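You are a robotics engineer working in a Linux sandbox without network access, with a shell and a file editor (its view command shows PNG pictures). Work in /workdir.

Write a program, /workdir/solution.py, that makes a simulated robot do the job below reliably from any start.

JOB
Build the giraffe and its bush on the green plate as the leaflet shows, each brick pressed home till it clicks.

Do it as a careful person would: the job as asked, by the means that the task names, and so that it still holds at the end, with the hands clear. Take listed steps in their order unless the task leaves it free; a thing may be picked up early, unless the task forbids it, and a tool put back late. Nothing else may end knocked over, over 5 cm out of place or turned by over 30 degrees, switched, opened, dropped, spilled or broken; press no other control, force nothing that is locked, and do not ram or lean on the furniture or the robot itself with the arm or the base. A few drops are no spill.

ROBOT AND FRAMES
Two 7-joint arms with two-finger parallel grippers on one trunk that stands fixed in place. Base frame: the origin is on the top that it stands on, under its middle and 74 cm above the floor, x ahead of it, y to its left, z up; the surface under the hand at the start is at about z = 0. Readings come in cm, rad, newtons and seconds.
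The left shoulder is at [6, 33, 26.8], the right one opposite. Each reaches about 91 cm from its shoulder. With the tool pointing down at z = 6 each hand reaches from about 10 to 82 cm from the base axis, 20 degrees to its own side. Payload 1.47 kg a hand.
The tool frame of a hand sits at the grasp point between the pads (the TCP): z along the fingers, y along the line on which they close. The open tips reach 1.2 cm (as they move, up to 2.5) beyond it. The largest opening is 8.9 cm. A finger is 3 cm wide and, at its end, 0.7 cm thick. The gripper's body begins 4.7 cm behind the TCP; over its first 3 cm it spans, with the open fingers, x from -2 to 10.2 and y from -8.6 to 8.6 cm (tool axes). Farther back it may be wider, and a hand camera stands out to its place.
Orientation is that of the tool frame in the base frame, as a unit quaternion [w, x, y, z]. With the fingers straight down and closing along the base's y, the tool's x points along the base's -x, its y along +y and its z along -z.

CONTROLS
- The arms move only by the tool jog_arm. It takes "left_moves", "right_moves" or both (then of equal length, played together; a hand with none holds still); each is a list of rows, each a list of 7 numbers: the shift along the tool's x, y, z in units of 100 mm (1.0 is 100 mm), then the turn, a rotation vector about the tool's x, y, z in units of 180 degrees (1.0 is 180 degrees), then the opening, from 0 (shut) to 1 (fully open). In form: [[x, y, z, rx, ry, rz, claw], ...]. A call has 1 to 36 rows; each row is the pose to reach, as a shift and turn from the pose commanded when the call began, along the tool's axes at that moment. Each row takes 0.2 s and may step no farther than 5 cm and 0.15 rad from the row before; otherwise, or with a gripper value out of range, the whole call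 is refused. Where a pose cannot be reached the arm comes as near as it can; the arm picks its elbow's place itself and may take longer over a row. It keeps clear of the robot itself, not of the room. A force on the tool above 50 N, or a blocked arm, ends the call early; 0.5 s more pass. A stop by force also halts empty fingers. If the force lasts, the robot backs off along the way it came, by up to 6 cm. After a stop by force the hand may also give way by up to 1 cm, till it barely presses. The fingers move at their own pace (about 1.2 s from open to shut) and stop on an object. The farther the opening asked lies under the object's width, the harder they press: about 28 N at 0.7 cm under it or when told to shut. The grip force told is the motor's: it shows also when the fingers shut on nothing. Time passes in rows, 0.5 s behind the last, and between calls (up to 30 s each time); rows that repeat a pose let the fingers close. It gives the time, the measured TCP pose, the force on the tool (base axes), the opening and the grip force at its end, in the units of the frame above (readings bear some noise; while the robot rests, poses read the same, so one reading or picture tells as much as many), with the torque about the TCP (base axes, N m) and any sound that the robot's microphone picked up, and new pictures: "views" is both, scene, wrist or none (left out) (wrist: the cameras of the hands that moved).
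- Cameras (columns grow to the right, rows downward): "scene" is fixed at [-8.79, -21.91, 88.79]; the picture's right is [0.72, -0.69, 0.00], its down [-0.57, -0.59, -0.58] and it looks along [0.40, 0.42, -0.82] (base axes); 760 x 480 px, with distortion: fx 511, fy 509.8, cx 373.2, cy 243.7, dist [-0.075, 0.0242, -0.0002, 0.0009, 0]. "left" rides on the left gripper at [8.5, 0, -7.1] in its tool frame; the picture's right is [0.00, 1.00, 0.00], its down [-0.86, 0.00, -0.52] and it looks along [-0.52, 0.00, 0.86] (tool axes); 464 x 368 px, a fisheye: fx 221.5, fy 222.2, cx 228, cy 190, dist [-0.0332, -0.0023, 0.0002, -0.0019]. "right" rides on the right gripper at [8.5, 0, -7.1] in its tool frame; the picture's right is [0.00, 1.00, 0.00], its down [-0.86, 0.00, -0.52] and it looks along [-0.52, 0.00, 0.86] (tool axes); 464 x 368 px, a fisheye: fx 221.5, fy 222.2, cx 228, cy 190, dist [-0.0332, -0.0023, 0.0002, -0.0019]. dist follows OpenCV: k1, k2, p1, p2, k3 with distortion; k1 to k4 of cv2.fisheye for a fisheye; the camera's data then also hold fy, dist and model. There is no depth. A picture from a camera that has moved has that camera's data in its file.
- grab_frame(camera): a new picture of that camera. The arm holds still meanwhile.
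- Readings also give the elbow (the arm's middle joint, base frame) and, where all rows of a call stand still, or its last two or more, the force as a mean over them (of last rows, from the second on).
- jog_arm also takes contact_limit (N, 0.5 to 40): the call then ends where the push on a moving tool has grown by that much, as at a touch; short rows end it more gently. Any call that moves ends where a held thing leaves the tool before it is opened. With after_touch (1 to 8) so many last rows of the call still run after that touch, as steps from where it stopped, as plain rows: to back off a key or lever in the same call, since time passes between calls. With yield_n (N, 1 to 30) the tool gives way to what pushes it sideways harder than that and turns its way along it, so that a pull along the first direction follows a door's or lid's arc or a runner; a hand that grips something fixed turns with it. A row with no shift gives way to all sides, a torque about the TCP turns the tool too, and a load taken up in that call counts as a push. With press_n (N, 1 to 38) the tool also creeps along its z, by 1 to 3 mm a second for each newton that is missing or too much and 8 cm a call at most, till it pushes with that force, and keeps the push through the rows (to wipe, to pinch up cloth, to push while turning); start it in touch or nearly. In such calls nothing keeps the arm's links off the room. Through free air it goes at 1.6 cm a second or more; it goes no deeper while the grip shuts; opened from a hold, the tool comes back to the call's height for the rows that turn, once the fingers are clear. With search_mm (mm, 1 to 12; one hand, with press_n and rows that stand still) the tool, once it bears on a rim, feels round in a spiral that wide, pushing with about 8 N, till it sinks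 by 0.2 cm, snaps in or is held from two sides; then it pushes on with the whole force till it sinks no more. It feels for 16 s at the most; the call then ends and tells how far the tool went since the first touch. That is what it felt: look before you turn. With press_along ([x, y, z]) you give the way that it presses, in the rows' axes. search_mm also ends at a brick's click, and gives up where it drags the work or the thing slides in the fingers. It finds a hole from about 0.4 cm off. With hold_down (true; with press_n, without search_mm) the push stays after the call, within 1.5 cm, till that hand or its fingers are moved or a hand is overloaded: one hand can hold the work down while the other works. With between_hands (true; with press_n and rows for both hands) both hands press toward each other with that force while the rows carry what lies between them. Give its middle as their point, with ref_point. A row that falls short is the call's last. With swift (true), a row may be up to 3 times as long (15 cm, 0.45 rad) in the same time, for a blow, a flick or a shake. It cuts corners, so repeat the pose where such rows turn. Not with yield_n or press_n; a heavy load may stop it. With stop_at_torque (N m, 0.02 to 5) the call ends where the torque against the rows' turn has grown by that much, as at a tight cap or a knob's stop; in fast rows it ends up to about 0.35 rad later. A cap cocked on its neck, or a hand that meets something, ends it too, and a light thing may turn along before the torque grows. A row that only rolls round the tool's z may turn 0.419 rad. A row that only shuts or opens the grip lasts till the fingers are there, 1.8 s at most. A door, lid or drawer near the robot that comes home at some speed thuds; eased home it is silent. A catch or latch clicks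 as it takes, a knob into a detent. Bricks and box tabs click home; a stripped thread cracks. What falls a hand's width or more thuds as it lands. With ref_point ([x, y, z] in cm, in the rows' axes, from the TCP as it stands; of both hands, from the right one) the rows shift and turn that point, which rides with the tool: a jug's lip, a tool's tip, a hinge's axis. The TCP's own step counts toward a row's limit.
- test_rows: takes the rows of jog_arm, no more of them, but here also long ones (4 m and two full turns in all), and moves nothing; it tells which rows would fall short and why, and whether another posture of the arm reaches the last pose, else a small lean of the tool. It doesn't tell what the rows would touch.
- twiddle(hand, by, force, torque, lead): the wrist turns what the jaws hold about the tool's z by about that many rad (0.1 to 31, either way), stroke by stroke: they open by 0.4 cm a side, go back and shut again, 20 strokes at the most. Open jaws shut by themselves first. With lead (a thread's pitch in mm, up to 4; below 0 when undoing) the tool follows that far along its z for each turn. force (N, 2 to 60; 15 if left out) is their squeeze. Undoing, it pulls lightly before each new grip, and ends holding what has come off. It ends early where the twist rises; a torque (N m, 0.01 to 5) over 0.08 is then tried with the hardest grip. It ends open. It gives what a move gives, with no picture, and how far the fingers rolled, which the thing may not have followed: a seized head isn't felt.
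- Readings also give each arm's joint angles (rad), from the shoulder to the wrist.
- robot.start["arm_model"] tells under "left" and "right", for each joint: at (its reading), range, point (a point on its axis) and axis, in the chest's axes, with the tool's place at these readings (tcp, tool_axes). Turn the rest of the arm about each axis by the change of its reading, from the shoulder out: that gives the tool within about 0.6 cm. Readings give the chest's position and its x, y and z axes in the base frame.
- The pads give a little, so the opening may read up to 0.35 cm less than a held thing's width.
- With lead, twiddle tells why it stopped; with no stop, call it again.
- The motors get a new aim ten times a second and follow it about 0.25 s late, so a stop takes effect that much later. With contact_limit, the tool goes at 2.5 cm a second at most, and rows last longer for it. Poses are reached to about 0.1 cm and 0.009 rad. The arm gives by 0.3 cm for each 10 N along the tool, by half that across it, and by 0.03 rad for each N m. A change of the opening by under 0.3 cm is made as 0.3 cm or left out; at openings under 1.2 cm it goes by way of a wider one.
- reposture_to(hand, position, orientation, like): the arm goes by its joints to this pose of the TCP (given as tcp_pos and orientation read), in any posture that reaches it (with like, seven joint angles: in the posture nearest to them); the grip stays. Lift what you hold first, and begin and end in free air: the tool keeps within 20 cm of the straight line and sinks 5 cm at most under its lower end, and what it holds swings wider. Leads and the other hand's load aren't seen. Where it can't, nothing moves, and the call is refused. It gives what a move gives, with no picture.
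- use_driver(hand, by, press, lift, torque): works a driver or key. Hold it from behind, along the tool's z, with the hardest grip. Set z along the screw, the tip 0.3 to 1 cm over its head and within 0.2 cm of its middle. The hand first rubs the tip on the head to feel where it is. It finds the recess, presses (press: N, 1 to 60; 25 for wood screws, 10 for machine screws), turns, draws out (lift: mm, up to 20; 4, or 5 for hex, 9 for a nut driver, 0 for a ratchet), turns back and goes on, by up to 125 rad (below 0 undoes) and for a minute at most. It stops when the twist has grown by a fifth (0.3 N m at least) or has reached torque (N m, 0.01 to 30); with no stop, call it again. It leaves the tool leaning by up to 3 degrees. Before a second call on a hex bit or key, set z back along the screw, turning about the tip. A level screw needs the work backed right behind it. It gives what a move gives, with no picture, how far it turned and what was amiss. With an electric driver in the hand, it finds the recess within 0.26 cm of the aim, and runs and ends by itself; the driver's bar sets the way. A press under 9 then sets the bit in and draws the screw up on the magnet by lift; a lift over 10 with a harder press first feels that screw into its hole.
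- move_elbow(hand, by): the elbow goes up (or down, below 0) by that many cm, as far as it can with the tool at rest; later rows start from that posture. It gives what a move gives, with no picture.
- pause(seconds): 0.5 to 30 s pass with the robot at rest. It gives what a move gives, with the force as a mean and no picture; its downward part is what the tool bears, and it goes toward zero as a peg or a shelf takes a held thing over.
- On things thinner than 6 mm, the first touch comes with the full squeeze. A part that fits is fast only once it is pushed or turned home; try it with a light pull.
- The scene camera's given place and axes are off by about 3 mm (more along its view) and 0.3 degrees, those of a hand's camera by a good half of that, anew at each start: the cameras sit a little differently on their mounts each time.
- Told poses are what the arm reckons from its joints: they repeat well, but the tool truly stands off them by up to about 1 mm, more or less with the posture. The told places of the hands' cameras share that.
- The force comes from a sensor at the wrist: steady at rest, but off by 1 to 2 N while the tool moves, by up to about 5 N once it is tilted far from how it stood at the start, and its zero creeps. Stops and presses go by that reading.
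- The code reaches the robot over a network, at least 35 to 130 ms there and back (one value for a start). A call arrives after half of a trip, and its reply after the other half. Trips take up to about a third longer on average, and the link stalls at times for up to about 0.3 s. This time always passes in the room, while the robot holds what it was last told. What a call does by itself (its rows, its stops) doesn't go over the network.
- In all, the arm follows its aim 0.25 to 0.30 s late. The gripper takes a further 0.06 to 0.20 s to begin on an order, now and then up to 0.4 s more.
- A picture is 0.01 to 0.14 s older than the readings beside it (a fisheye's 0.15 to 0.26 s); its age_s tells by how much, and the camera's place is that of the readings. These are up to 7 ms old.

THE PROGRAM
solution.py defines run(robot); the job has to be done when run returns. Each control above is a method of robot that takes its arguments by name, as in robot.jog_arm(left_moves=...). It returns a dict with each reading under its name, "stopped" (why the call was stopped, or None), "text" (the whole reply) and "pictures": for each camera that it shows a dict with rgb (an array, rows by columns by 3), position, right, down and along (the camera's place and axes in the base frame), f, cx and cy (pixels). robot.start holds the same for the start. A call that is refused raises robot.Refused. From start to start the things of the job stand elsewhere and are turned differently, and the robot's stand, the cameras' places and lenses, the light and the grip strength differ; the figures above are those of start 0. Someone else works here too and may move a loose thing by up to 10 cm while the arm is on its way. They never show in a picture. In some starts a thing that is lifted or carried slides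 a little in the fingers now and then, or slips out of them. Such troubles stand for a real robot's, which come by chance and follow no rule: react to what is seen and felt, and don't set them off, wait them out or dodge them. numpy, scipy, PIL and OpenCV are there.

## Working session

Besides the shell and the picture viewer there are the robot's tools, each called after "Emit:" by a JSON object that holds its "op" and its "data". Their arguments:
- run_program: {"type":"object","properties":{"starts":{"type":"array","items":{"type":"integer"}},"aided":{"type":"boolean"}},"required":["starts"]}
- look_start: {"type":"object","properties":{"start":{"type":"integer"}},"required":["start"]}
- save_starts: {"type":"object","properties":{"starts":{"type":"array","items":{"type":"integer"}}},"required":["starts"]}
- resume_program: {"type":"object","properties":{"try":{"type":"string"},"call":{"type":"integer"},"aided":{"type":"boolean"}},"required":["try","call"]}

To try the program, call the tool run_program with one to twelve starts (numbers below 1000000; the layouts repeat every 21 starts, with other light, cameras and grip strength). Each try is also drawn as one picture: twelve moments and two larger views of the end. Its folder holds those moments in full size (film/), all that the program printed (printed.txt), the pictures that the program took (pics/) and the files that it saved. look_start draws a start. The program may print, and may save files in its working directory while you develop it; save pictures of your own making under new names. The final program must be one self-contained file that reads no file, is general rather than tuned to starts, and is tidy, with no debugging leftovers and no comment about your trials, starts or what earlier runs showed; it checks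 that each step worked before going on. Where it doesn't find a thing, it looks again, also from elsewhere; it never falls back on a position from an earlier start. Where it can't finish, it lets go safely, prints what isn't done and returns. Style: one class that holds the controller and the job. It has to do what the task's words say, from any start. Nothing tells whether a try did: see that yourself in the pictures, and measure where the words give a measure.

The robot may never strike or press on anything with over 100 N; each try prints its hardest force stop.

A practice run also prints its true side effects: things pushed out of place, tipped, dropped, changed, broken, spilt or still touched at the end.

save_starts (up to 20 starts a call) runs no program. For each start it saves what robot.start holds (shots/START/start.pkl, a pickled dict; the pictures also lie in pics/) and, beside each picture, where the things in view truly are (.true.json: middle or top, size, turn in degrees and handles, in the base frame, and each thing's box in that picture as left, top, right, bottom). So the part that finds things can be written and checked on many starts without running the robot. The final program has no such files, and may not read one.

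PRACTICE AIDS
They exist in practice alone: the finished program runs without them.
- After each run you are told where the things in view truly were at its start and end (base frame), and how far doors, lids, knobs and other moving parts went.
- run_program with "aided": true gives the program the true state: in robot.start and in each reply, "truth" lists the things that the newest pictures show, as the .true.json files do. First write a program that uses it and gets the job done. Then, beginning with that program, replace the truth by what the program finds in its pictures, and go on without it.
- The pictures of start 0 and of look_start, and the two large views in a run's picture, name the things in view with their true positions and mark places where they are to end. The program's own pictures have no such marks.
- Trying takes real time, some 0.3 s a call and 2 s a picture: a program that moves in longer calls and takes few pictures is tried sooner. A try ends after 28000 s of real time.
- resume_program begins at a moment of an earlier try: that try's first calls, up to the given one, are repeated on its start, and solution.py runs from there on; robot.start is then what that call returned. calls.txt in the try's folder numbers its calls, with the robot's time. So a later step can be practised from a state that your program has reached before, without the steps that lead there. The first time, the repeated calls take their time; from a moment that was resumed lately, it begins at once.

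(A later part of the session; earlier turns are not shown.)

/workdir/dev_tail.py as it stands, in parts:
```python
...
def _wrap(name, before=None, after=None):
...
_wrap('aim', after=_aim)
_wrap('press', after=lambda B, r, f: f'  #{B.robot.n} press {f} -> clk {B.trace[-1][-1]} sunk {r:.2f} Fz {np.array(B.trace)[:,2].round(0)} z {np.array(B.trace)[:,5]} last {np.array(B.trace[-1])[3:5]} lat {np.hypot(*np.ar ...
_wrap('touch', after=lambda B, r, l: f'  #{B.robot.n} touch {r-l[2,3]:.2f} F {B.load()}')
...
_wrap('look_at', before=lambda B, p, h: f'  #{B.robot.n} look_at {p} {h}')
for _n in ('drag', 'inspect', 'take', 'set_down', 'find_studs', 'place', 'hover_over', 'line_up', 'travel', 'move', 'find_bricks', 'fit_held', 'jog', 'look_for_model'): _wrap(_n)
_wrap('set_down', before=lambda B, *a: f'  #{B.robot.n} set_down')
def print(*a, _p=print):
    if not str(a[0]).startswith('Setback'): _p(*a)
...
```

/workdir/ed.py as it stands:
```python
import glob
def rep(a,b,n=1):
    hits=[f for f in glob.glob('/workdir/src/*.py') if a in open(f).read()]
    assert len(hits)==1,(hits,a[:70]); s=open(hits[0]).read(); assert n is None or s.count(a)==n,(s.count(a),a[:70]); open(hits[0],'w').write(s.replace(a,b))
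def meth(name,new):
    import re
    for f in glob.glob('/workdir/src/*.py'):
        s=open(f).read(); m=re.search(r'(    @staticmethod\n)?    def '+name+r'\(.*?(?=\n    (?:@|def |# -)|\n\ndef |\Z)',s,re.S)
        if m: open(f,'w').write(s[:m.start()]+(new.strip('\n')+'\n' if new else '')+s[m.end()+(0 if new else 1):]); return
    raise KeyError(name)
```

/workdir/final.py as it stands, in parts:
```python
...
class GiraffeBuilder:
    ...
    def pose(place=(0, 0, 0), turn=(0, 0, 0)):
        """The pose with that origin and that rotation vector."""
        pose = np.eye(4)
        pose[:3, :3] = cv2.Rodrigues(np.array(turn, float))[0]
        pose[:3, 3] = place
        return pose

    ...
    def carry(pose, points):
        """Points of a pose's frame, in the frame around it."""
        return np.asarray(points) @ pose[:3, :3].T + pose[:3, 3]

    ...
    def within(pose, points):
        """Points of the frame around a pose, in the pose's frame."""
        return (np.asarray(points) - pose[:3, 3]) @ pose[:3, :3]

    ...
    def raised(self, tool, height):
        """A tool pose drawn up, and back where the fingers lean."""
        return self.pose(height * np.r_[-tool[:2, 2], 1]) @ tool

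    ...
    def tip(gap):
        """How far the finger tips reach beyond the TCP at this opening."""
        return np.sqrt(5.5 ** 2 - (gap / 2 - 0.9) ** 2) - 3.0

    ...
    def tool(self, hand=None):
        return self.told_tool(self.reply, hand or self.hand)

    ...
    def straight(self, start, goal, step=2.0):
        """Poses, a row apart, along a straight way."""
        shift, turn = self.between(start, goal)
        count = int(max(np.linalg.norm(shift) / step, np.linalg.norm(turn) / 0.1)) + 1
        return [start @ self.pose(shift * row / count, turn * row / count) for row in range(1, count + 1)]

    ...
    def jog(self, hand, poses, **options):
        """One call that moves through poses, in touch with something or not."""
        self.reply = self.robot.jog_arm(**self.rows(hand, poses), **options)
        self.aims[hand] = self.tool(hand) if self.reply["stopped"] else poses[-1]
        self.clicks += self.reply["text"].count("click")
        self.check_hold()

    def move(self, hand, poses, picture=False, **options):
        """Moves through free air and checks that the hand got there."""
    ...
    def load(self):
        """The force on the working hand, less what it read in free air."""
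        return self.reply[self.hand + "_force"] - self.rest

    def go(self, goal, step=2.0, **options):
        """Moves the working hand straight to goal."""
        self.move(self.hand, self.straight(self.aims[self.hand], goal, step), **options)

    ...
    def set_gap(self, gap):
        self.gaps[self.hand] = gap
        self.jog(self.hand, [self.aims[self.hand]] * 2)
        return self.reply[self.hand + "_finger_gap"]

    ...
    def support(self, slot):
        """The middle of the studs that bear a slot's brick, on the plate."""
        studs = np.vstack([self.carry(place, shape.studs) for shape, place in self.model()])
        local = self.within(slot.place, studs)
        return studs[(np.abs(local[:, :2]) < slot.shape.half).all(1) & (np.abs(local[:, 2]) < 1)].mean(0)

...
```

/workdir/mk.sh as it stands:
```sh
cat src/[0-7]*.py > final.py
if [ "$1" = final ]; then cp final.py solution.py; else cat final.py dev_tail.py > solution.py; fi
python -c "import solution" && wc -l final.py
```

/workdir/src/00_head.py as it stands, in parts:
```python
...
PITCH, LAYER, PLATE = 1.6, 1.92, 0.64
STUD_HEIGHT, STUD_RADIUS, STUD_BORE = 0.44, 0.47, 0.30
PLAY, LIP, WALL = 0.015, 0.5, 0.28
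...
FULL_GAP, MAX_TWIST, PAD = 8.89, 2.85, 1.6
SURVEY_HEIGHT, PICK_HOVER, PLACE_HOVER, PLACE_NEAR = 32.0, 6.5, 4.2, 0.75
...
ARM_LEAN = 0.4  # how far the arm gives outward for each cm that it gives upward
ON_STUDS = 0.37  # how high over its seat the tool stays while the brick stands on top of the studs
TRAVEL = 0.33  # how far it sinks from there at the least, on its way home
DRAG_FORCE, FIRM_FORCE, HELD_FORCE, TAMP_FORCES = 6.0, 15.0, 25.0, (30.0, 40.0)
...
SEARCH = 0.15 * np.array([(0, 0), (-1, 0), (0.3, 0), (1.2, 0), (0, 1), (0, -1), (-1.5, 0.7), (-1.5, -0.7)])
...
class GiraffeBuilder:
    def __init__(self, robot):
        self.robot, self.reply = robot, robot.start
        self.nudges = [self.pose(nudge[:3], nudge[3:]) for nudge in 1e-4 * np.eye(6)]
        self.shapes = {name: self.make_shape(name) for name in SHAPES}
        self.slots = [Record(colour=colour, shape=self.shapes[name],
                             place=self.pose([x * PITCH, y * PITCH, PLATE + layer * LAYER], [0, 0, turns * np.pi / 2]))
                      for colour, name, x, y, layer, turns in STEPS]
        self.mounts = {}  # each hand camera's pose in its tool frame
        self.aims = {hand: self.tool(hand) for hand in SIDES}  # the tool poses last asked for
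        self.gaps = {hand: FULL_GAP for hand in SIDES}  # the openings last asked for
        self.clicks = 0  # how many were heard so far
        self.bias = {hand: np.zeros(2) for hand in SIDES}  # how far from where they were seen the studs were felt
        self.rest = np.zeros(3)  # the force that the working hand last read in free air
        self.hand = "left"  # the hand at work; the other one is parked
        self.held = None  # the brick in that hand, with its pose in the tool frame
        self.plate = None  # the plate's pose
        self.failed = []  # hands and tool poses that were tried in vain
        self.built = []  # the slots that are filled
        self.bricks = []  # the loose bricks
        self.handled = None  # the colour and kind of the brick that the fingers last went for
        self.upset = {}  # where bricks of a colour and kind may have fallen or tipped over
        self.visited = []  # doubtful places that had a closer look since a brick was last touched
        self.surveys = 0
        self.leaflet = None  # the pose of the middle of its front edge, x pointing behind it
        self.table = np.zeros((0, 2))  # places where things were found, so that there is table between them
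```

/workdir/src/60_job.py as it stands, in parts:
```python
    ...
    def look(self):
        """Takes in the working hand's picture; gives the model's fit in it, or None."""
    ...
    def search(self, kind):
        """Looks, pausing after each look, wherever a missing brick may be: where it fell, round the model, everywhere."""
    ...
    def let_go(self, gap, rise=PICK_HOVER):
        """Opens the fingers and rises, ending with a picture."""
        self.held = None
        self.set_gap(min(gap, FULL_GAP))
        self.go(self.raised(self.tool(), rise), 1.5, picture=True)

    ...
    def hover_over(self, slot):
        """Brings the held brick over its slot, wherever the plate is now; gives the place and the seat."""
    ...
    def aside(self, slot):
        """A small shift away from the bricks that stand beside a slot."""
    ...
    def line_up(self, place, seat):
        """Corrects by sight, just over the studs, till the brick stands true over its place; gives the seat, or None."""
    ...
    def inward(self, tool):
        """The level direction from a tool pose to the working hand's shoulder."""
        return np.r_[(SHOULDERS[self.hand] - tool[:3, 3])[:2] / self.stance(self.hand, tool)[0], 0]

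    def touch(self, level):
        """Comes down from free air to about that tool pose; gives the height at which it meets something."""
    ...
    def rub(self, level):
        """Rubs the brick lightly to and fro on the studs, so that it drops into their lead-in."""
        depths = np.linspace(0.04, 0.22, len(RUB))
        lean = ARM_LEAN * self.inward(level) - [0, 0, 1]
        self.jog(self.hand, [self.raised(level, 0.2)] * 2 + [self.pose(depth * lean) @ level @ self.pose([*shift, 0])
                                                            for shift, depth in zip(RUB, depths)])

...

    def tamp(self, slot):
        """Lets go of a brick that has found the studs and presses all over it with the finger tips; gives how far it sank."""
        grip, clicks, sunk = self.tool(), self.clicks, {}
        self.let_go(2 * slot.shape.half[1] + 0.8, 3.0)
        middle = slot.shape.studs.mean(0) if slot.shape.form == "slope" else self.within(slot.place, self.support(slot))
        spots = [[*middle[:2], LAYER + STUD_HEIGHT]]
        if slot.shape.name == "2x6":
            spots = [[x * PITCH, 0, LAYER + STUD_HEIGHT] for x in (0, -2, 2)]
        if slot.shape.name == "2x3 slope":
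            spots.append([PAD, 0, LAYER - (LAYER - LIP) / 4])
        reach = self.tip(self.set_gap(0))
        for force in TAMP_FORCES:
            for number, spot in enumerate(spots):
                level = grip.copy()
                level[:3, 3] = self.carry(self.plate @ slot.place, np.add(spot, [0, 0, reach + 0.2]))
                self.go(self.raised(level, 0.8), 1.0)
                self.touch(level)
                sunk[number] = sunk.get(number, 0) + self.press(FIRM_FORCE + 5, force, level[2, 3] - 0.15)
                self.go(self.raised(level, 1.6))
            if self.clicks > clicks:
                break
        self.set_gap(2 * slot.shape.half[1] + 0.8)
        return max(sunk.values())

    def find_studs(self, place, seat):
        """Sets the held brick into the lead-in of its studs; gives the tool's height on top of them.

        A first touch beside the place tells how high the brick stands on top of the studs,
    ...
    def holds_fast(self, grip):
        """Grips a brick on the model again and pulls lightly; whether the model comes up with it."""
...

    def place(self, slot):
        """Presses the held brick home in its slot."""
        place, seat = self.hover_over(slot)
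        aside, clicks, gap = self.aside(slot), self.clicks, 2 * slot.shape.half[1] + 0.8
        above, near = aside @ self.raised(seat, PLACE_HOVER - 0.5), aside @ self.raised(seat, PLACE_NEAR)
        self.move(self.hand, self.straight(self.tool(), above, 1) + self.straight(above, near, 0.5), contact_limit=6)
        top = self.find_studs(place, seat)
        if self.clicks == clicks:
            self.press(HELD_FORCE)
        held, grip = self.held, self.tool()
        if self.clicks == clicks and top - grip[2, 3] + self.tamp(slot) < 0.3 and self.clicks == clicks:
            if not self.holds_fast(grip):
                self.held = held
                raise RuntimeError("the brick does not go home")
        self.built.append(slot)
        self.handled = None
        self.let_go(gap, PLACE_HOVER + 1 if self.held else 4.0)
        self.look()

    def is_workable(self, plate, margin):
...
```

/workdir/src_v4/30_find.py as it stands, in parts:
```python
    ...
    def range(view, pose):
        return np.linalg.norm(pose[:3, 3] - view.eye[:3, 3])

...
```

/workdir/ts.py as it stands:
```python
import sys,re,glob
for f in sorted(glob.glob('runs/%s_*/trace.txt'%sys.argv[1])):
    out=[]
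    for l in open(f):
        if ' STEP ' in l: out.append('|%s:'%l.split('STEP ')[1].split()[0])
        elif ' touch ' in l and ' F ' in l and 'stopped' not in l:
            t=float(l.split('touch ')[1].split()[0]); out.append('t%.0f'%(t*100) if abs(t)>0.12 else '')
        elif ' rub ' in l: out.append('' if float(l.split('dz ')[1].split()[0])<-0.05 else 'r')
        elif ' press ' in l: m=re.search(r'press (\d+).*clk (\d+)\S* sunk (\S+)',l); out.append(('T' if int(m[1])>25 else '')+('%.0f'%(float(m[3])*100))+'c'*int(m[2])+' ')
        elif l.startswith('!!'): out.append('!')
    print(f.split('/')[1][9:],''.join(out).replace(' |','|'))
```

```bash
cd /workdir && python ts.py 022; grep -n "press\|touch\|rub\|STEP" runs/022_start116/trace.txt | sed -e 's/array//g; s/  */ /g' | cut -c1-190 | sed -n 1,40p
```

```text
105 |0:32c|1:35c|2:33c|3:32c|4:30c|5:33 t-21T-1|6:r31c|7:30c|8:31c|9:28c|10:29c|11:33c|12:31c|13:33c|14:38c|15:32c|16:28c 
106 |0:30c|1:31c|2:32c|3:33c|4:26c|5:36c|6:35c|7:30c|8:32c|9:34c|10:33c|11:33c|12:30c|13:30c|14:rrr32c|15:r27c|16:29c 
107 |0:28c|1:31c|2:33c|3:30c|4:r35c|5:35c|6:36c|7:31c|8:31c|9:32c|10:33c|11:30c|12:29c|13:rrr28c|14:31|15:32c|16:r32c 
108 |0:34c|1:!|1:34c|2:31c|3:30c|4:26c|5:34c|6:34c|7:t1434c|8:32c|9:t4532c|10:32c|11:35c|12:rrr35c|13:36c|14:r38c|15:r30c|16:rrr30c 
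109 |0:32c|1:32c|2:32c|3:32c|4:31c|5:36c|6:31c|7:33c|8:34c|9:28c|10:34c|11:32c|12:33c|13:30c|14:r30 t-16T4 t-19T1|15:r23c|16:31c 
110 |0:r31c|1:33c|2:33c|3:32c|4:31c|5:36c|6:31c|7:33c|8:32c|9:!|9:32c|10:30c|11:33c|12:28c|13:34c|14:33 t-21T3c|15:t15rrr29c|16:t-2029c 
111 |0:t-16!!!!!!!!
112 |0:33c|1:27c|2:34c|3:37c|4:33c|5:33|6:rrr30c|7:26c|8:rrr30c|9:rrr33c|10:rrr28c|11:rrr31c|12:rrr32c|13:rrr35c|14:t-1332 t-20T1|15:rrr27c|16:!|16:!|16:!|16:!|16:!|16:27c 
113 |0:30c|1:32c|2:35c|3:33c|4:32c|5:36c|6:31c|7:32c|8:32c|9:!|9:!|9:!|9:!|9:t1330c|10:!|10:30c|11:33c|12:32c|13:r33c|14:t1334c|15:30c|16:32c 
114 |0:29c|1:33c|2:30c|3:30c|4:34c|5:32c|6:33c|7:33c|8:33c|9:32c|10:29c|11:32c|12:t-1331c|13:34c|14:36c|15:r30c|16:!|16:rrr31c 
115 |0:33c|1:29c|2:r28c|3:34c|4:30c|5:32c|6:t1430c|7:31c|8:30c|9:t1329c|10:30c|11:34c|12:32c|13:33c|14:rrr32|15:14c|16:28c 
116 |0:31c|1:29c|2:30c|3:29c|4:!|4:30c|5:|6:t30rrrrrr!|6:t26rrrrrr!|6:t19r39 T8c|7:rrr37c|8:13c|9:32c|10:t25rrrrrr!|10:t18rrr40c|11:!|11:r!|11:rrr10c|12:t23!|12:t2319c|13:t44!|13:t48!|13:t40!|13:t42!|13:t48rr28c|14:t23rrrrrr!|14:t43115 !!!|14:!|14:!
2:#10 t31.9 cpu5 STEP 0 lime 2x2 round
6: #29 touch 0.02 F [ 0.3 -0.5 2.2]
7: #30 rub dz -0.10 rad -0.01 tan -0.04 F [-0.2 -0.7 2.7]
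8: #34 press 19.0 -> clk 1 sunk 0.31 Fz [ 3. 6. 9. 10.] z [ 0. -0.03 -0.16 -0.31] last [-0.02 0. ] lat 1.4
9:#36 t73.7 cpu7 STEP 1 brown 2x2
13: #51 touch -0.04 F [ 0.5 -0.1 1.7]
14: #52 rub dz -0.09 rad -0.02 tan -0.03 F [ 0.1 -0.7 2.5]
15: #55 press 19.0 -> clk 1 sunk 0.29 Fz [2. 9. 8.] z [ 0. -0.13 -0.29] last [0. 0.] lat 1.8
16:#57 t103.7 cpu8 STEP 2 brown 2x2
23: #89 touch -0.02 F [-0.4 0.4 2. ]
24: #90 rub dz -0.11 rad -0.04 tan -0.01 F [ 0.6 -0.8 2.4]
25: #94 press 19.0 -> clk 1 sunk 0.30 Fz [ 2. 7. 7. 11.] z [ 0. -0.05 -0.21 -0.3 ] last [-0.04 0.02] lat 1.2
26:#96 t158.5 cpu11 STEP 3 yellow 2x2
30: #112 touch 0.02 F [-1. 0.7 4.3]
31: #113 rub dz -0.11 rad -0.06 tan -0.01 F [-0.1 0.7 3.6]
32: #116 press 19.0 -> clk 1 sunk 0.29 Fz [4. 8. 8.] z [ 0. -0.03 -0.29] last [0. 0.02] lat 1.1
33:#118 t191.3 cpu12 STEP 4 yellow 2x2
42:#136 t213.9 cpu14 STEP 4 yellow 2x2
46: #150 touch -0.07 F [-0.7 0.4 3. ]
47: #151 rub dz -0.09 rad -0.13 tan -0.02 F [-0.9 -0.2 3.6]
48: #155 press 19.0 -> clk 1 sunk 0.30 Fz [ 4. 8. 8. 12.] z [ 0. -0.05 -0.25 -0.3 ] last [-0.04 -0.02] lat 2.1
49:#157 t243.3 cpu16 STEP 5 yellow 2x6
53: #175 touch 0.02 F [-0.5 0. 3.2]
54: #176 rub dz -0.07 rad -0.07 tan -0.05 F [ 0.4 -0.9 2.5]
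55:#178 t273.6 cpu17 STEP 6 yellow 2x2 slope
59: #193 touch 0.30 F [-2.7 0.4 8.9]
62: #196 rub dz -0.03 rad -0.07 tan -0.06 F [ 0.1 -0.2 4.8]
64: #198 rub dz -0.04 rad -0.04 tan -0.06 F [-0.9 -0.9 5. ]
67: #201 rub dz -0.01 rad 0.03 tan -0.01 F [-1.5 -1.3 5.1]
69: #203 rub dz -0.04 rad -0.03 tan -0.05 F [ 0.1 -1. 2.7]
72: #206 rub dz -0.02 rad 0.02 tan -0.02 F [-1.3 -1. 4.5]
74: #208 rub dz -0.03 rad -0.00 tan -0.05 F [-0.9 -0.9 4.7]
81:#219 t345.6 cpu20 STEP 6 yellow 2x2 slope
85: #232 touch 0.26 F [-2.1 1. 7.3]
87: #234 rub dz -0.04 rad -0.01 tan -0.04 F [-0.3 -0.7 5. ]
89: #236 rub dz -0.04 rad 0.01 tan -0.02 F [-0.1 -0.7 4.6]
91: #238 rub dz -0.01 rad 0.03 tan -0.05 F [-0.7 -0.4 4.6]
93: #240 rub dz -0.03 rad -0.01 tan -0.05 F [-0.8 -0.4 4.7]
95: #242 rub dz -0.03 rad -0.00 tan -0.11 F [-0.6 -0.5 4.5]
97: #244 rub dz -0.04 rad -0.02 tan -0.08 F [-2. 0.5 5.6]
```

```bash
cd /workdir && cat > /tmp/p1.py <<'EOF'
import sys; sys.path.insert(0,'/workdir')
from ed import *
rep('self.clicks = 0  # how many were heard so far','self.clicks = 0  # how many were heard since the held brick came over its slot')
meth('press','''
    def is_home(self, floor):
        """Whether the brick has clicked and the tool has sunk below that height."""
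        return self.clicks > 0 and self.tool()[2, 3] < floor

    def press(self, least, most, floor):
        """Presses straight down till the force is at its most; gives how far the hand sank.

        The least force will do once the brick is home. The arm gives outward under the
        push, so each step leans inward and also yields to the sideways force that is left.
        At the end the push is taken off.
        """
        hand, start = self.hand, self.tool()
        for _ in range(16):
            force, off = self.load(), (self.tool() - start)[:3, 3]
            missing = (least if self.is_home(floor) else most) - force[2]
            if missing < 0 or off[2] < -0.8:
                break
            depth = 0.25 if missing > 5 else 0.12
            step = np.r_[0.012 * force[:2] - 0.6 * off[:2], -depth] + ARM_LEAN * depth * self.inward(start)
            self.jog(hand, self.straight(self.aims[hand], self.pose(step) @ self.aims[hand], 0.14))
        self.jog(hand, self.straight(self.aims[hand], self.tool(), 0.5))
        return start[2, 3] - self.tool()[2, 3]
''')
meth('tamp','''
    def tamp(self, slot):
        """Lets go of a brick that has found the studs and presses on it with the finger tips; gives how far it sank."""
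        grip, shape = self.tool(), slot.shape
        self.let_go(2 * shape.half[1] + 0.8, 3.0)
        middle = shape.studs.mean(0) if shape.form == "slope" else self.within(slot.place, self.support(slot))
        spots = [[*middle[:2], LAYER + STUD_HEIGHT]]
        if shape.name == "2x6":
            spots = [[x * PITCH, 0, LAYER + STUD_HEIGHT] for x in (0, -2, 2)]
        if shape.name == "2x3 slope":
            spots.append([PAD, 0, LAYER - (LAYER - LIP) / 4])
        reach, sunk = self.tip(self.set_gap(0)), np.zeros(len(spots))
        for force in TAMP_FORCES:
            home = True
            for number, spot in enumerate(spots):
                level = grip.copy()
                level[:3, 3] = self.carry(self.plate @ slot.place, np.add(spot, [0, 0, reach + 0.2]))
                self.go(self.raised(level, 0.8), 1.0)
                self.touch(level)
                sunk[number] += self.press(FIRM_FORCE + 5, force, level[2, 3] - 0.1)
                home &= self.is_home(level[2, 3] - 0.1)
                self.go(self.raised(level, 1.6))
            if home:
                break
        self.set_gap(2 * shape.half[1] + 0.8)
        return sunk.max()
''')
meth('find_studs','''
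    def plug(self, place, seat):
        """Sets the held brick into the lead-in of its studs and presses; gives how far it sank from on top of them.

        A first touch beside the place tells how high the brick stands on top of the studs,
        and with that how deep it sits in the fingers. Where it cannot be lined up after a
        touch, it has caught already and the model follows it.
        """
        held, bias, seat = self.held, self.bias[self.hand], self.line_up(place, seat)
        if seat is None:
            raise RuntimeError("the brick does not come to stand over its place")
        least = FIRM_FORCE if len(held.shape.studs) > 1 else 5
        top = self.touch(self.pose(self.plate[:3, 1] * 0.22 + [0, 0, ON_STUDS]) @ seat)
        lower, held.felt = np.clip(top - seat[2, 3] - ON_STUDS, -0.4, 0.4), True
        if lower < -0.1 and self.press(least, FIRM_FORCE, top - 0.17) > 0.17:
            self.press(least, HELD_FORCE, top + 0.12 - TRAVEL)
            return top + 0.12 - self.tool()[2, 3]
        contact = self.tool()
        if abs(lower) > 0.08:
            held.pose, held.score = self.pose([-0.6 * lower, 0, lower]) @ held.pose, 0.0
            seat = self.line_up(place, seat @ self.pose([0.6 * lower, 0, -lower]))
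        for offset in SEARCH:
            if seat is None:
                self.go(self.raised(contact, 0.4), 0.5)
                self.touch(contact)
            else:
                self.rub(self.pose([0, 0, top - seat[2, 3]]) @ seat @ self.pose([*bias + offset, 0]))
            contact = self.tool()
            if seat is None or contact[2, 3] < top - 0.05:
                self.press(least, HELD_FORCE, top - TRAVEL)
                if seat is None or self.tool()[2, 3] < top - 0.15 or len(held.shape.studs) > 4:
                    bias[:] = np.clip(bias + 0.6 * offset * (seat is not None), -0.12, 0.12)
                    return top - self.tool()[2, 3]
            top = max(top, contact[2, 3])
            seat = self.line_up(place, seat)
        raise RuntimeError("the brick does not find the studs")
''')
meth('place','''
    def place(self, slot):
        """Presses the held brick home in its slot."""
        place, seat = self.hover_over(slot)
        aside, self.clicks = self.aside(slot), 0
        above, near = aside @ self.raised(seat, PLACE_HOVER - 0.5), aside @ self.raised(seat, PLACE_NEAR)
        self.move(self.hand, self.straight(self.tool(), above, 1) + self.straight(above, near, 0.5), contact_limit=6)
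        travel = self.plug(place, seat)
        held, grip = self.held, self.tool()
        if not self.clicks or travel < TRAVEL - 0.03:
            travel += self.tamp(slot)
            if (not self.clicks or travel < 0.2) and travel < TRAVEL and not self.holds_fast(grip):
                self.held = held
                raise RuntimeError("the brick does not go home")
        self.built.append(slot)
        self.handled = None
        self.let_go(2 * slot.shape.half[1] + 0.8, PLACE_HOVER + 1 if self.held else 4.0)
        self.look()
''')
s=open('/workdir/dev_tail.py').read()
import re
i=s.index("_wrap('press'"); j=s.index('\n',i)
s=s[:i]+'''def _press(B, r, least, most, floor):
    T = [x for x in _LOG if x['n'] > B._p0[0]]; h = B.hand
    return f'  #{B.robot.n} press {least:.0f}-{most:.0f} -> clk {B.clicks} sunk {r:.2f} over {B.tool()[2,3]-floor:.2f} Fz {np.array([x[h+"_force"][2]-B.rest[2] for x in T]).round(0)} z {np.array([x[h+"_tcp_pos"][2]-B._p0[1] for x in T])}'
_wrap('press', before=lambda B, *a: setattr(B, '_p0', (B.robot.n, B.tool()[2,3])), after=_press)
_wrap('plug', after=lambda B, r, *a: f'  #{B.robot.n} plug travel {r:.2f} clicks {B.clicks} bias {B.bias[B.hand]}')'''+s[j:]
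s=s.replace("'find_studs', ","")
open('/workdir/dev_tail.py','w').write(s)
EOF
python /tmp/p1.py && cat > ts.py <<'EOF'
import sys,re,glob
for f in sorted(glob.glob('runs/%s_*/trace.txt'%sys.argv[1])):
    out=[]
    for l in open(f):
        if ' STEP ' in l: out.append('|%s:'%l.split('STEP ')[1].split()[0])
        elif ' touch ' in l and ' F ' in l and 'stopped' not in l:
            t=float(l.split('touch ')[1].split()[0]); out.append('t%.0f'%(t*100) if abs(t)>0.12 else '')
        elif ' rub ' in l: out.append('' if float(l.split('dz ')[1].split()[0])<-0.05 else 'r')
        elif ' press ' in l:
            m=re.search(r'press (\d+)-(\d+).*clk (\d+)\S* sunk (\S+)',l); out.append('T%.0f'%(float(m[4])*100)+'c'*int(m[3]) if int(m[2])>25 else 'p' if int(m[2])<25 else '')
        elif ' plug travel ' in l: m=re.search(r'travel (\S+) clicks (\d+)',l); out.append('=%.0f'%(float(m[1])*100)+{0:'-',1:''}.get(int(m[2]),'c'*int(m[2])))
        elif l.startswith('!!'): out.append('!')
    print(f.split('/')[1][9:],''.join(out).replace(':=',':'))
EOF
sh mk.sh; cat src/30_find.py
```

```text
1734 final.py

    # ---------------------------------------------------------- finding things

    def sort_colours(self, view):
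        """A mask for each colour, judged against the table's own colour in this picture."""
        red, green, blue = np.moveaxis(np.log(view.smooth + 6), 2, 0)
        tint = np.dstack([green - red, blue - green, red])
        pixels = np.argwhere(view.clear[::4, ::4] > 0)[:, ::-1] * 4
        ground = self.back_project(view, pixels, 0)
        near = (np.linalg.norm(ground - view.eye[:3, 3], axis=1) < 1.4 * view.eye[2, 3] + 5) & (ground[:, 0] > 0)
        samples, table = self.sample(tint, pixels[near]), np.array([-0.19, -0.31, 5.2])
        for width in (0.17, 0.1, 0.1):
            alike = (np.abs(samples - table) < [width, 1.3 * width, 0.8]).all(1)
            table = np.median(samples[alike], axis=0) if alike.any() else table
        greener, bluer, lighter = np.moveaxis(tint - table, 2, 0)
        reddish = greener < np.maximum(0.32 * bluer - 0.14, -0.4)
        masks = {"green": greener > np.maximum(0.28 - 0.4 * bluer, 0.27),
                 "brown": (lighter < -0.42) & (greener < -0.07) & (greener > -0.45) & (bluer > -0.3 + 0.3 * lighter),
                 "pale": (bluer > 0.14) & (greener > 0.06) & (lighter > -0.7),
                 "table": (np.abs(greener) < 0.08) & (np.abs(bluer) < 0.17) & (lighter > -0.9)}
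        masks["brown"] &= reddish | (bluer > -0.25)
        masks["lime"] = (greener > 0.11) & (bluer < -0.03) & ~masks["green"]
        masks["orange"] = reddish & ~masks["brown"] & (lighter > -0.9)
        masks["yellow"] = (bluer < -0.27) & (greener < 0.04) & ~reddish
        return {name: mask.astype(np.uint8) & view.clear for name, mask in masks.items()}

    def silhouette(self, view, shape, pose):
        return self.paint(np.zeros_like(view.clear), self.project(view, self.carry(pose, shape.outline)))

    @staticmethod
    def hull(pixels):
        """The convex hull of pixels, its area and its middle."""
        hull = cv2.convexHull(np.float32(pixels))
        moments = cv2.moments(hull)
        area = moments["m00"] + 1e-6
        return hull, area, np.array([moments["m10"], moments["m01"]]) / area

    @staticmethod
    def disc(radius):
        return cv2.getStructuringElement(cv2.MORPH_ELLIPSE, (2 * radius + 1,) * 2)

    def blobs(self, mask):
        """The hulls of the patches in a mask."""
        mask = cv2.morphologyEx(cv2.morphologyEx(mask, cv2.MORPH_CLOSE, self.disc(1)), cv2.MORPH_OPEN, self.disc(1))
        hulls = map(self.hull, cv2.findContours(mask, cv2.RETR_EXTERNAL, cv2.CHAIN_APPROX_SIMPLE)[0])
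        return [patch for patch in hulls if patch[1] >= 16]

    def patches(self, view, colour):
        """The hulls of the patches of one colour that have table around them."""
        for patch in self.blobs(view.colours[colour]):
            around = self.fringe(self.paint(np.zeros_like(view.clear), patch[0])) & (view.clear > 0)
            if view.colours["table"][around].sum() > 0.3 * around.sum():
                yield patch

    def fringe(self, mask):
        return cv2.dilate(mask, self.disc(5)) > cv2.dilate(mask, self.disc(2))

    def guesses(self, view, patch, shape, floor=0.0):
        """Poses of a shape on a level floor whose silhouette is most like the patch, with the likeness."""
        hull, area, middle = patch
        height, found = floor + shape.top / 2, []
        place = self.back_project(view, middle, height)
        step = np.radians(3 if shape.half.max() > 4 else 7.5)
        for turn in [0] if shape.form == "round" else np.arange(0, 2 * np.pi / shape.twins - 0.01, step):
            pose = self.pose([*place[:2], floor], [0, 0, turn])
            outline, size, centre = self.hull(self.project(view, self.carry(pose, shape.outline)))
            pose[:3, 3] += place - self.back_project(view, centre, height)
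            shared = cv2.intersectConvexConvex(hull, np.float32(outline + (middle - centre)))[0]
            found.append((shared / (area + size - shared), pose))
        if shape is self.shapes["2x2 round"] and found[0][0] > 0.45:
            return [(found[0][0], self.spun(found[0][1], turn * np.pi / 10)) for turn in range(5)]
        return [guess for i, guess in enumerate(found)
                if guess[0] >= max(found[i - 1][0], found[(i + 1) % len(found)][0], 0.45)]

    def fit_on_table(self, view, guess, parts, reaches):
        """Fits parts that stand together on the table."""
        spread = [0.7, 0.7, 0.004 * view.eye[2, 3], 2e-3, 2e-3, 0.2 if len(parts[0][0].studs) > 1 else 1e-4]
        return self.fit(view, guess, lambda pose: self.visible_edges(view, pose, parts, [], view.clear), spread, reaches)

    def stud_score(self, view, shape, pose):
        """From 0 to 1: whether studs show where this brick has them and a slope looks plain."""
        if shape.form == "round":
            return 1.0
        spots = shape.studs[:, None] + np.vstack([self.ring([0, 0, 0], r, 8)[:, :3] for r in (0.15, 0.35)])
        studs = np.sort(self.sample(view.relief, self.project(view, self.carry(pose, spots))).mean(1))
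        if shape.form == "box":
            return min(1.0, studs[:len(studs) // 2].mean() / studs[len(studs) // 2:].mean() / 0.65)
        x, y = shape.half
        face = np.linspace([PITCH - x, 0, LAYER], [x, 0, LIP], 9)[2:-2, None] + np.linspace(
            [0, 0.5 - y, 0], [0, y - 0.5, 0], 9)
        face = face.reshape(-1, 3)[~self.hidden(view, self.carry(pose, face.reshape(-1, 3)), shape, pose)]
        if len(face) < 10:
            return 0.8
        plain = self.sample(view.relief, self.project(view, self.carry(pose, face))).mean()
        return np.clip((1 - plain / studs.mean()) / 0.55, 0, 1)

    def sighting(self, view, colour, shape, guess):
        """A brick fitted from a guess, with its merit as an account of the picture."""
        fit = self.fit_on_table(view, guess, [(shape, np.eye(4))], (4, 2.5, 1.5, 1.5))
        inside = self.silhouette(view, shape, fit.pose)
        around, own = self.fringe(inside), view.colours[colour] > 0
        inside, merit = inside > 0, 0.0
        if fit.score > 0.38 and view.clear[inside].mean() > 0.85 and own[inside].mean() > 0.15:
            bleached = ~own & (view.smooth[..., 0] > np.percentile(view.smooth[..., 0][around], 40))
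            merit = (fit.score + own[inside].mean() + 0.75 * bleached[inside].mean() + 0.04 * shape.half[0]
                     - (own | (view.clear == 0))[around].mean() + 0.3 * self.stud_score(view, shape, fit.pose))
        return Record(colour=colour, shape=shape, pose=self.flat(fit.pose), merit=merit, seen=1, trusted=True,
                      range=self.range(view, fit.pose), clock=view.clock)

    @staticmethod
    def range(view, pose):
        return np.linalg.norm(pose[:3, 3] - view.eye[:3, 3])

    def overlap(self, one, other):
        """Whether two loose bricks would share their room."""
        for a, b in ((one, other), (other, one)):
            core = np.vstack([b.shape.corners * [0.5, 0.5, 0], [0, 0, 0]]) + [0, 0, b.shape.top / 2]
            apart = np.abs(self.within(a.pose, self.carry(b.pose, core)) - [0, 0, a.shape.top / 2])
            if (apart < np.r_[a.shape.half + 0.2, a.shape.top / 2 + 0.4]).all(1).any():
                return True
        return False

    def in_sight(self, view, shape, pose):
        """The share of a thing's outline that lies in the clear part of a view."""
        return self.sample(view.clear, self.project(view, self.carry(pose, shape.outline))).mean()

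    def without(self, view, parts):
        """A view with these parts (shape, pose) blanked out."""
        covered = np.zeros_like(view.clear)
        for shape, pose in parts:
            covered |= self.silhouette(view, shape, pose)
        clear = view.clear & (1 - cv2.dilate(covered, self.disc(3)))
        colours = {name: mask & clear for name, mask in view.colours.items()}
        return Record(**{**vars(view), "clear": clear, "colours": colours})

    def is_on_table(self, pose):
        """Whether a loose thing can stand there."""
        if self.leaflet is not None:
            behind, aside, _ = self.within(self.leaflet, pose[:3, 3])
            if behind > 0 and abs(aside) < LEAFLET_WIDTH / 2:
                return False
        return pose[0, 3] > -8 and min(np.hypot(*(pose[:3, 3] - foot)[:2]) for foot in SHOULDERS.values()) > 6.5

    def forget(self, bricks):
        self.bricks = [brick for brick in self.bricks if not any(brick is gone for gone in bricks)]

    def second_guesses(self, view, old):
        """New sightings of a known brick: as it was, and as any brick with the same footprint."""
        turns = 4 if old.shape.half[0] == old.shape.half[1] else 2
        for shape in (self.shapes[name] for name in KINDS[old.colour]):
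            if (shape.half == old.shape.half).all():
                for turn in range(turns // shape.twins):
                    new = self.sighting(view, old.colour, shape, self.spun(old.pose, turn * 2 * np.pi / turns))
                    new.merit += 0.05 * (shape is old.shape and turn == 0)
                    yield new

    def outdoes(self, view, new, old):
        """Whether a new sighting is to be believed rather than an older one at its place."""
        if not new.trusted:
            return not old.trusted and new.merit - old.merit > 0.03 * (new.range - old.range) - 0.1
        close = new.range < 21 and self.in_sight(view, old.shape, old.pose) > 0.85
        return new.range < max(old.range + 6, 25) and (new.shape is old.shape or close or new.merit > old.merit)

    def floors(self, view, pixel):
        """The heights of the table and of those studs of the model on which a thing seen at this pixel may rest."""
        floors = {0.0}
        for shape, pose in self.standing():
            height = pose[2, 3] + shape.top + STUD_HEIGHT
            place = self.within(pose, self.back_project(view, pixel, height + 1.0))
            outside = (np.abs(place[:2]) - shape.half).max()
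            if outside < 0.8:
                floors.add(round(height, 2))
            if outside < -1.5:
                floors.discard(0.0)
        return floors

    def sink(self, shape, pose):
        """How far a brick at that pose can sink till it rests on the table or the model."""
        points = self.carry(pose, shape.skin)
        heights = [points[:, 2]]
        for part, place in self.standing():
            local = self.within(place, points)
            over = (np.abs(local[:, :2]) < part.half - 0.5).all(1) & (local[:, 2] > -1.0)
            heights.append(local[over, 2] - part.top - 0.75 * STUD_HEIGHT)
        return np.concatenate(heights).min()

    def stray_sighting(self, view, colour, shape, guess, known, others):
        """A fallen brick fitted from a guess; known masks what other bricks of its colour account for."""
        fit = self.fit(view, guess, lambda pose: self.visible_edges(view, pose, shape.parts, others, view.clear),
                       [0.7, 0.7, 0.25, 0.12, 0.12, 0.25], (7, 4, 2.5, 1.5, 1.5))
        body, *studs = (self.paint(np.zeros_like(known), self.project(view, self.carry(fit.pose @ place, part.corners)))
                        for part, place in shape.parts)
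        inside, own = body + sum(studs) > 0, view.colours[colour] > 0
        rim = cv2.dilate(np.uint8(inside), self.disc(4)) > cv2.dilate(np.uint8(inside), self.disc(1))
        if fit.score < 0.3 or view.clear[rim].mean() < 0.8 or (own & (known == 0))[inside].mean() < 0.15:
            return None
        hollow, frame = np.zeros_like(known), fit.pose @ shape.lie
        if self.within(frame, view.eye[:3, 3])[2] < 0:
            self.paint(hollow, self.project(view, self.carry(frame, shape.kind.hollow[:, :3])))
        light = view.smooth.max(2)
        dark = light < 0.55 * np.percentile(light[inside], 75)
        tilt, sink = np.arccos(min(1.0, fit.pose[2, 2])), self.sink(shape, fit.pose)
        merit = (0.6 + fit.score + (own | (hollow > 0))[inside].mean() - (dark != (hollow > 0))[inside].mean()
                 - (1.5 * (own & (known == 0)) + (view.clear == 0))[rim].mean()
                 - 0.15 * tilt - 0.12 * abs(sink) + 0.03 * shape.lie[2, 2])
        ray = fit.pose[:3, 3] - view.eye[:3, 3]
        pose = self.pose(-ray * sink / ray[2]) @ fit.pose
        if shape is shape.kind.fallen[0] and tilt < 0.12 and pose[2, 3] < 0.3:
            shape, pose = shape.kind, self.flat(pose)
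        return Record(colour=colour, shape=shape, pose=pose, merit=merit, seen=1, trusted=False,
                      range=self.range(view, pose), clock=view.clock)

    def tilted(self, shape, pose, turn):
        """A pose tilted about the shape's middle and raised so that it stays over its floor."""
        middle = self.pose([0, 0, shape.top / 2])
        tilted = pose @ middle @ self.pose(turn=turn) @ np.linalg.inv(middle)
        return self.pose([0, 0, 0.5 * (pose[2, 3] - self.carry(tilted, shape.outline)[:, 2].min())]) @ tilted

    def stray_sightings(self, view, colour):
        """The best account of each patch of a colour that neither the model nor a trusted brick explains."""
        settled = [brick for brick in self.bricks if brick.trusted]
        others = self.standing() + [(brick.shape, brick.pose) for brick in settled]
        known = np.zeros_like(view.clear)
        for (shape, pose), own in zip(others, ["green"] + [thing.colour for thing in self.built + settled]):
            if own == colour:
                known |= cv2.dilate(self.silhouette(view, shape, pose), self.disc(2))
        shapes = [shape for name in KINDS[colour]
                  for shape in self.shapes[name].fallen[:None if (colour, name) in self.upset else 1]]
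        for patch in self.blobs(view.colours[colour] & (1 - known)):
            floors = self.floors(view, patch[2])
            place = self.pose(self.back_project(view, patch[2], max(floors) + 1))
            if self.range(view, place) > max(1.42 * view.eye[2, 3] + 2, 25) or not self.is_on_table(place):
                continue
            guesses = sorted(((like, shape, pose) for shape, floor in product(shapes, floors)
                              for like, pose in self.guesses(view, patch, shape, floor)), key=lambda guess: -guess[0])
            guesses = [(shape, pose) for like, shape, pose in guesses[:20] if like > guesses[0][0] - 0.2]
            near, found = [(shape, pose) for shape, pose in others if np.hypot(*(pose - place)[:2, 3]) < 12], []
            for turn in [(0, 0, 0), (0.4, 0, 0), (-0.4, 0, 0), (0, 0.4, 0), (0, -0.4, 0)]:
                found += filter(None, (self.stray_sighting(view, colour, shape, self.tilted(shape, pose, turn), known, near)
                                       for shape, pose in guesses))
                if self.range(view, place) > 25 or not found or any(brick.merit > 1.9 for brick in found):
                    break
            yield from sorted(found, key=lambda brick: -brick.merit)[:1]

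    def upright_sightings(self, view, colour):
        """Sightings of bricks that stand on the table, for each patch of a colour."""
        for patch in self.patches(view, colour):
            if np.linalg.norm(self.back_project(view, patch[2], 1) - view.eye[:3, 3]) < 1.42 * view.eye[2, 3] + 2:
                guesses = sorted(((like, name, pose) for name in KINDS[colour]
                                  for like, pose in self.guesses(view, patch, self.shapes[name])),
                                 key=lambda guess: -guess[0])
                yield from (self.sighting(view, colour, self.shapes[name], pose)
                            for like, name, pose in guesses[:6] if like > guesses[0][0] - 0.17)

    def note_bricks(self, view):
        """Brings the list of loose bricks up to date with what a view shows well."""
        table, upset, found = self.without(view, self.standing()), {colour for colour, _ in self.upset}, []
        for old in self.bricks:
            distance, scene = self.range(view, old.pose), table if old.trusted else view
            if distance < max(1.42 * view.eye[2, 3] + 2, 25) and self.in_sight(scene, old.shape, old.pose) > 0.85:
                if scene.colours[old.colour][self.silhouette(view, old.shape, old.pose) > 0].mean() < 0.06:
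                    self.forget([old])
                elif old.trusted and distance < max(old.range + 6, 25):
                    again = list(self.second_guesses(table, old))
                    old.trusted = old.colour not in upset or any(new.merit > 1.3 for new in again)
                    found += again
        for colour in ("yellow", "orange", "brown", "lime"):
            found += self.stray_sightings(view, colour) if colour in upset else self.upright_sightings(table, colour)
        taken = []
        for new in sorted(found, key=lambda brick: -brick.merit - brick.trusted):
            if new.merit > 1.3 and self.is_on_table(new.pose) and not any(self.overlap(new, other) for other in taken):
                taken.append(new)
                rivals = [old for old in self.bricks if self.overlap(new, old)]
                for old in rivals:
                    old.seen = new.seen = max(new.seen, old.seen + 1)
                    if not old.trusted and np.linalg.norm((new.pose - old.pose)[:3, 3]) < 1.0:
                        old.clock = view.clock
                if all(self.outdoes(table, new, old) for old in rivals):
                    self.forget(rivals)
                    self.bricks.append(new)

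    def model(self):
        """The plate and what is built on it, as (shape, pose on the plate)."""
        return [(self.shapes["plate"], np.eye(4))] + [(slot.shape, slot.place) for slot in self.built]

    def standing(self, steps=None):
        """The model's parts as (shape, pose): as it is, or after so many steps."""
        parts = [(self.shapes["plate"], np.eye(4))] + [(slot.shape, slot.place) for slot in self.slots]
        count = 1 + (len(self.built) if steps is None else steps)
        return [] if self.plate is None else [(shape, self.plate @ place) for shape, place in parts[:count]]

    def model_fit(self, view, guess, reaches):
        """The model fitted from a guess; green outside its plate counts against it."""
        fit = self.fit_on_table(view, guess, self.model(), reaches)
        plate = self.silhouette(view, self.shapes["plate"], fit.pose)
        green = view.colours["green"] > 0
        inside = (green & (plate > 0)).sum()
        if fit.count < 60 or inside < 0.12 * (plate & view.clear).sum():
            fit.score = 0.0
        fit.score -= (green & (cv2.dilate(plate, self.disc(12)) > cv2.dilate(plate, self.disc(2)))).sum() / (inside + 1)
        return fit

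    def find_model(self, view):
        """The best fit of the model in a view, where it was or wherever green shows; None if there is none."""
        wide = (10, 7, 4, 2.5, 1.5, 1.5)
        fits = [] if self.plate is None else [self.model_fit(view, self.plate, wide[2:])]
        if not fits or fits[0].score < 0.58:
            guesses = [] if self.plate is None else [self.plate]
            for patch in self.patches(view, "green"):
                for _, pose in sorted(self.guesses(view, patch, self.shapes["plate"]), key=lambda g: -g[0])[:2]:
                    guesses += [pose, self.spun(pose, np.pi)] if self.built else [pose]
            fits += [self.model_fit(view, guess, wide) for guess in guesses if self.is_on_table(guess)]
        best = max(fits, key=lambda fit: fit.score, default=None)
        if best is None or best.score < 0.45 - 0.005 * len(self.built):
            return None
        if not self.built and self.plate is not None and best.pose[:2, 0] @ self.plate[:2, 0] < 0:
            best.pose = self.spun(best.pose, np.pi)
        return best

    def find_leaflet(self, views):
        """The pose of the leaflet's front edge: paper behind it, table before it and at its ends."""
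        cell = 0.5
        x, y = np.meshgrid(np.arange(15, 85, cell), np.arange(-80, 80, cell), indexing="ij")
        ground = np.dstack([x, y, 0 * x])
        paper, table, seen = (np.zeros(x.shape, np.float32) for _ in range(3))
        for view in views:
            pixels = self.project(view, ground)
            near = np.linalg.norm(ground - view.eye[:3, 3], axis=2) < 70
            paper += near * self.sample(view.colours["pale"], pixels)
            table += near * self.sample(view.colours["table"], pixels)
            seen += near * self.sample(view.clear, pixels)
        evidence = np.where(table > 0.3 * seen, -1, paper / np.maximum(seen, 1)).astype(np.float32)
        span = np.arange(-27, 27.1, cell)
        around = np.dstack([*np.meshgrid(span, span, indexing="ij"), np.zeros((len(span),) * 2)])
        best = (250, None)
        for turn in np.radians(np.arange(-40, 41, 2)):
            behind, aside, _ = np.moveaxis(self.within(self.pose(turn=[0, 0, turn]), around), 2, 0)
            inner = (behind > 0) & (np.abs(aside) < LEAFLET_WIDTH / 2)
            band = (np.abs(behind) < 3) & (np.abs(aside) < LEAFLET_WIDTH / 2 + 4)
            match = cv2.filter2D(evidence, -1, np.float32(band * (2 * inner - 1)), borderType=cv2.BORDER_CONSTANT)
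            match -= 0.5 * cv2.filter2D(np.maximum(-evidence, 0), -1, np.float32(band), borderType=cv2.BORDER_CONSTANT)
            if match.max() > best[0]:
                best = (match.max(), self.pose(ground.reshape(-1, 3)[match.argmax()], [0, 0, turn]))
        return best[1]
```

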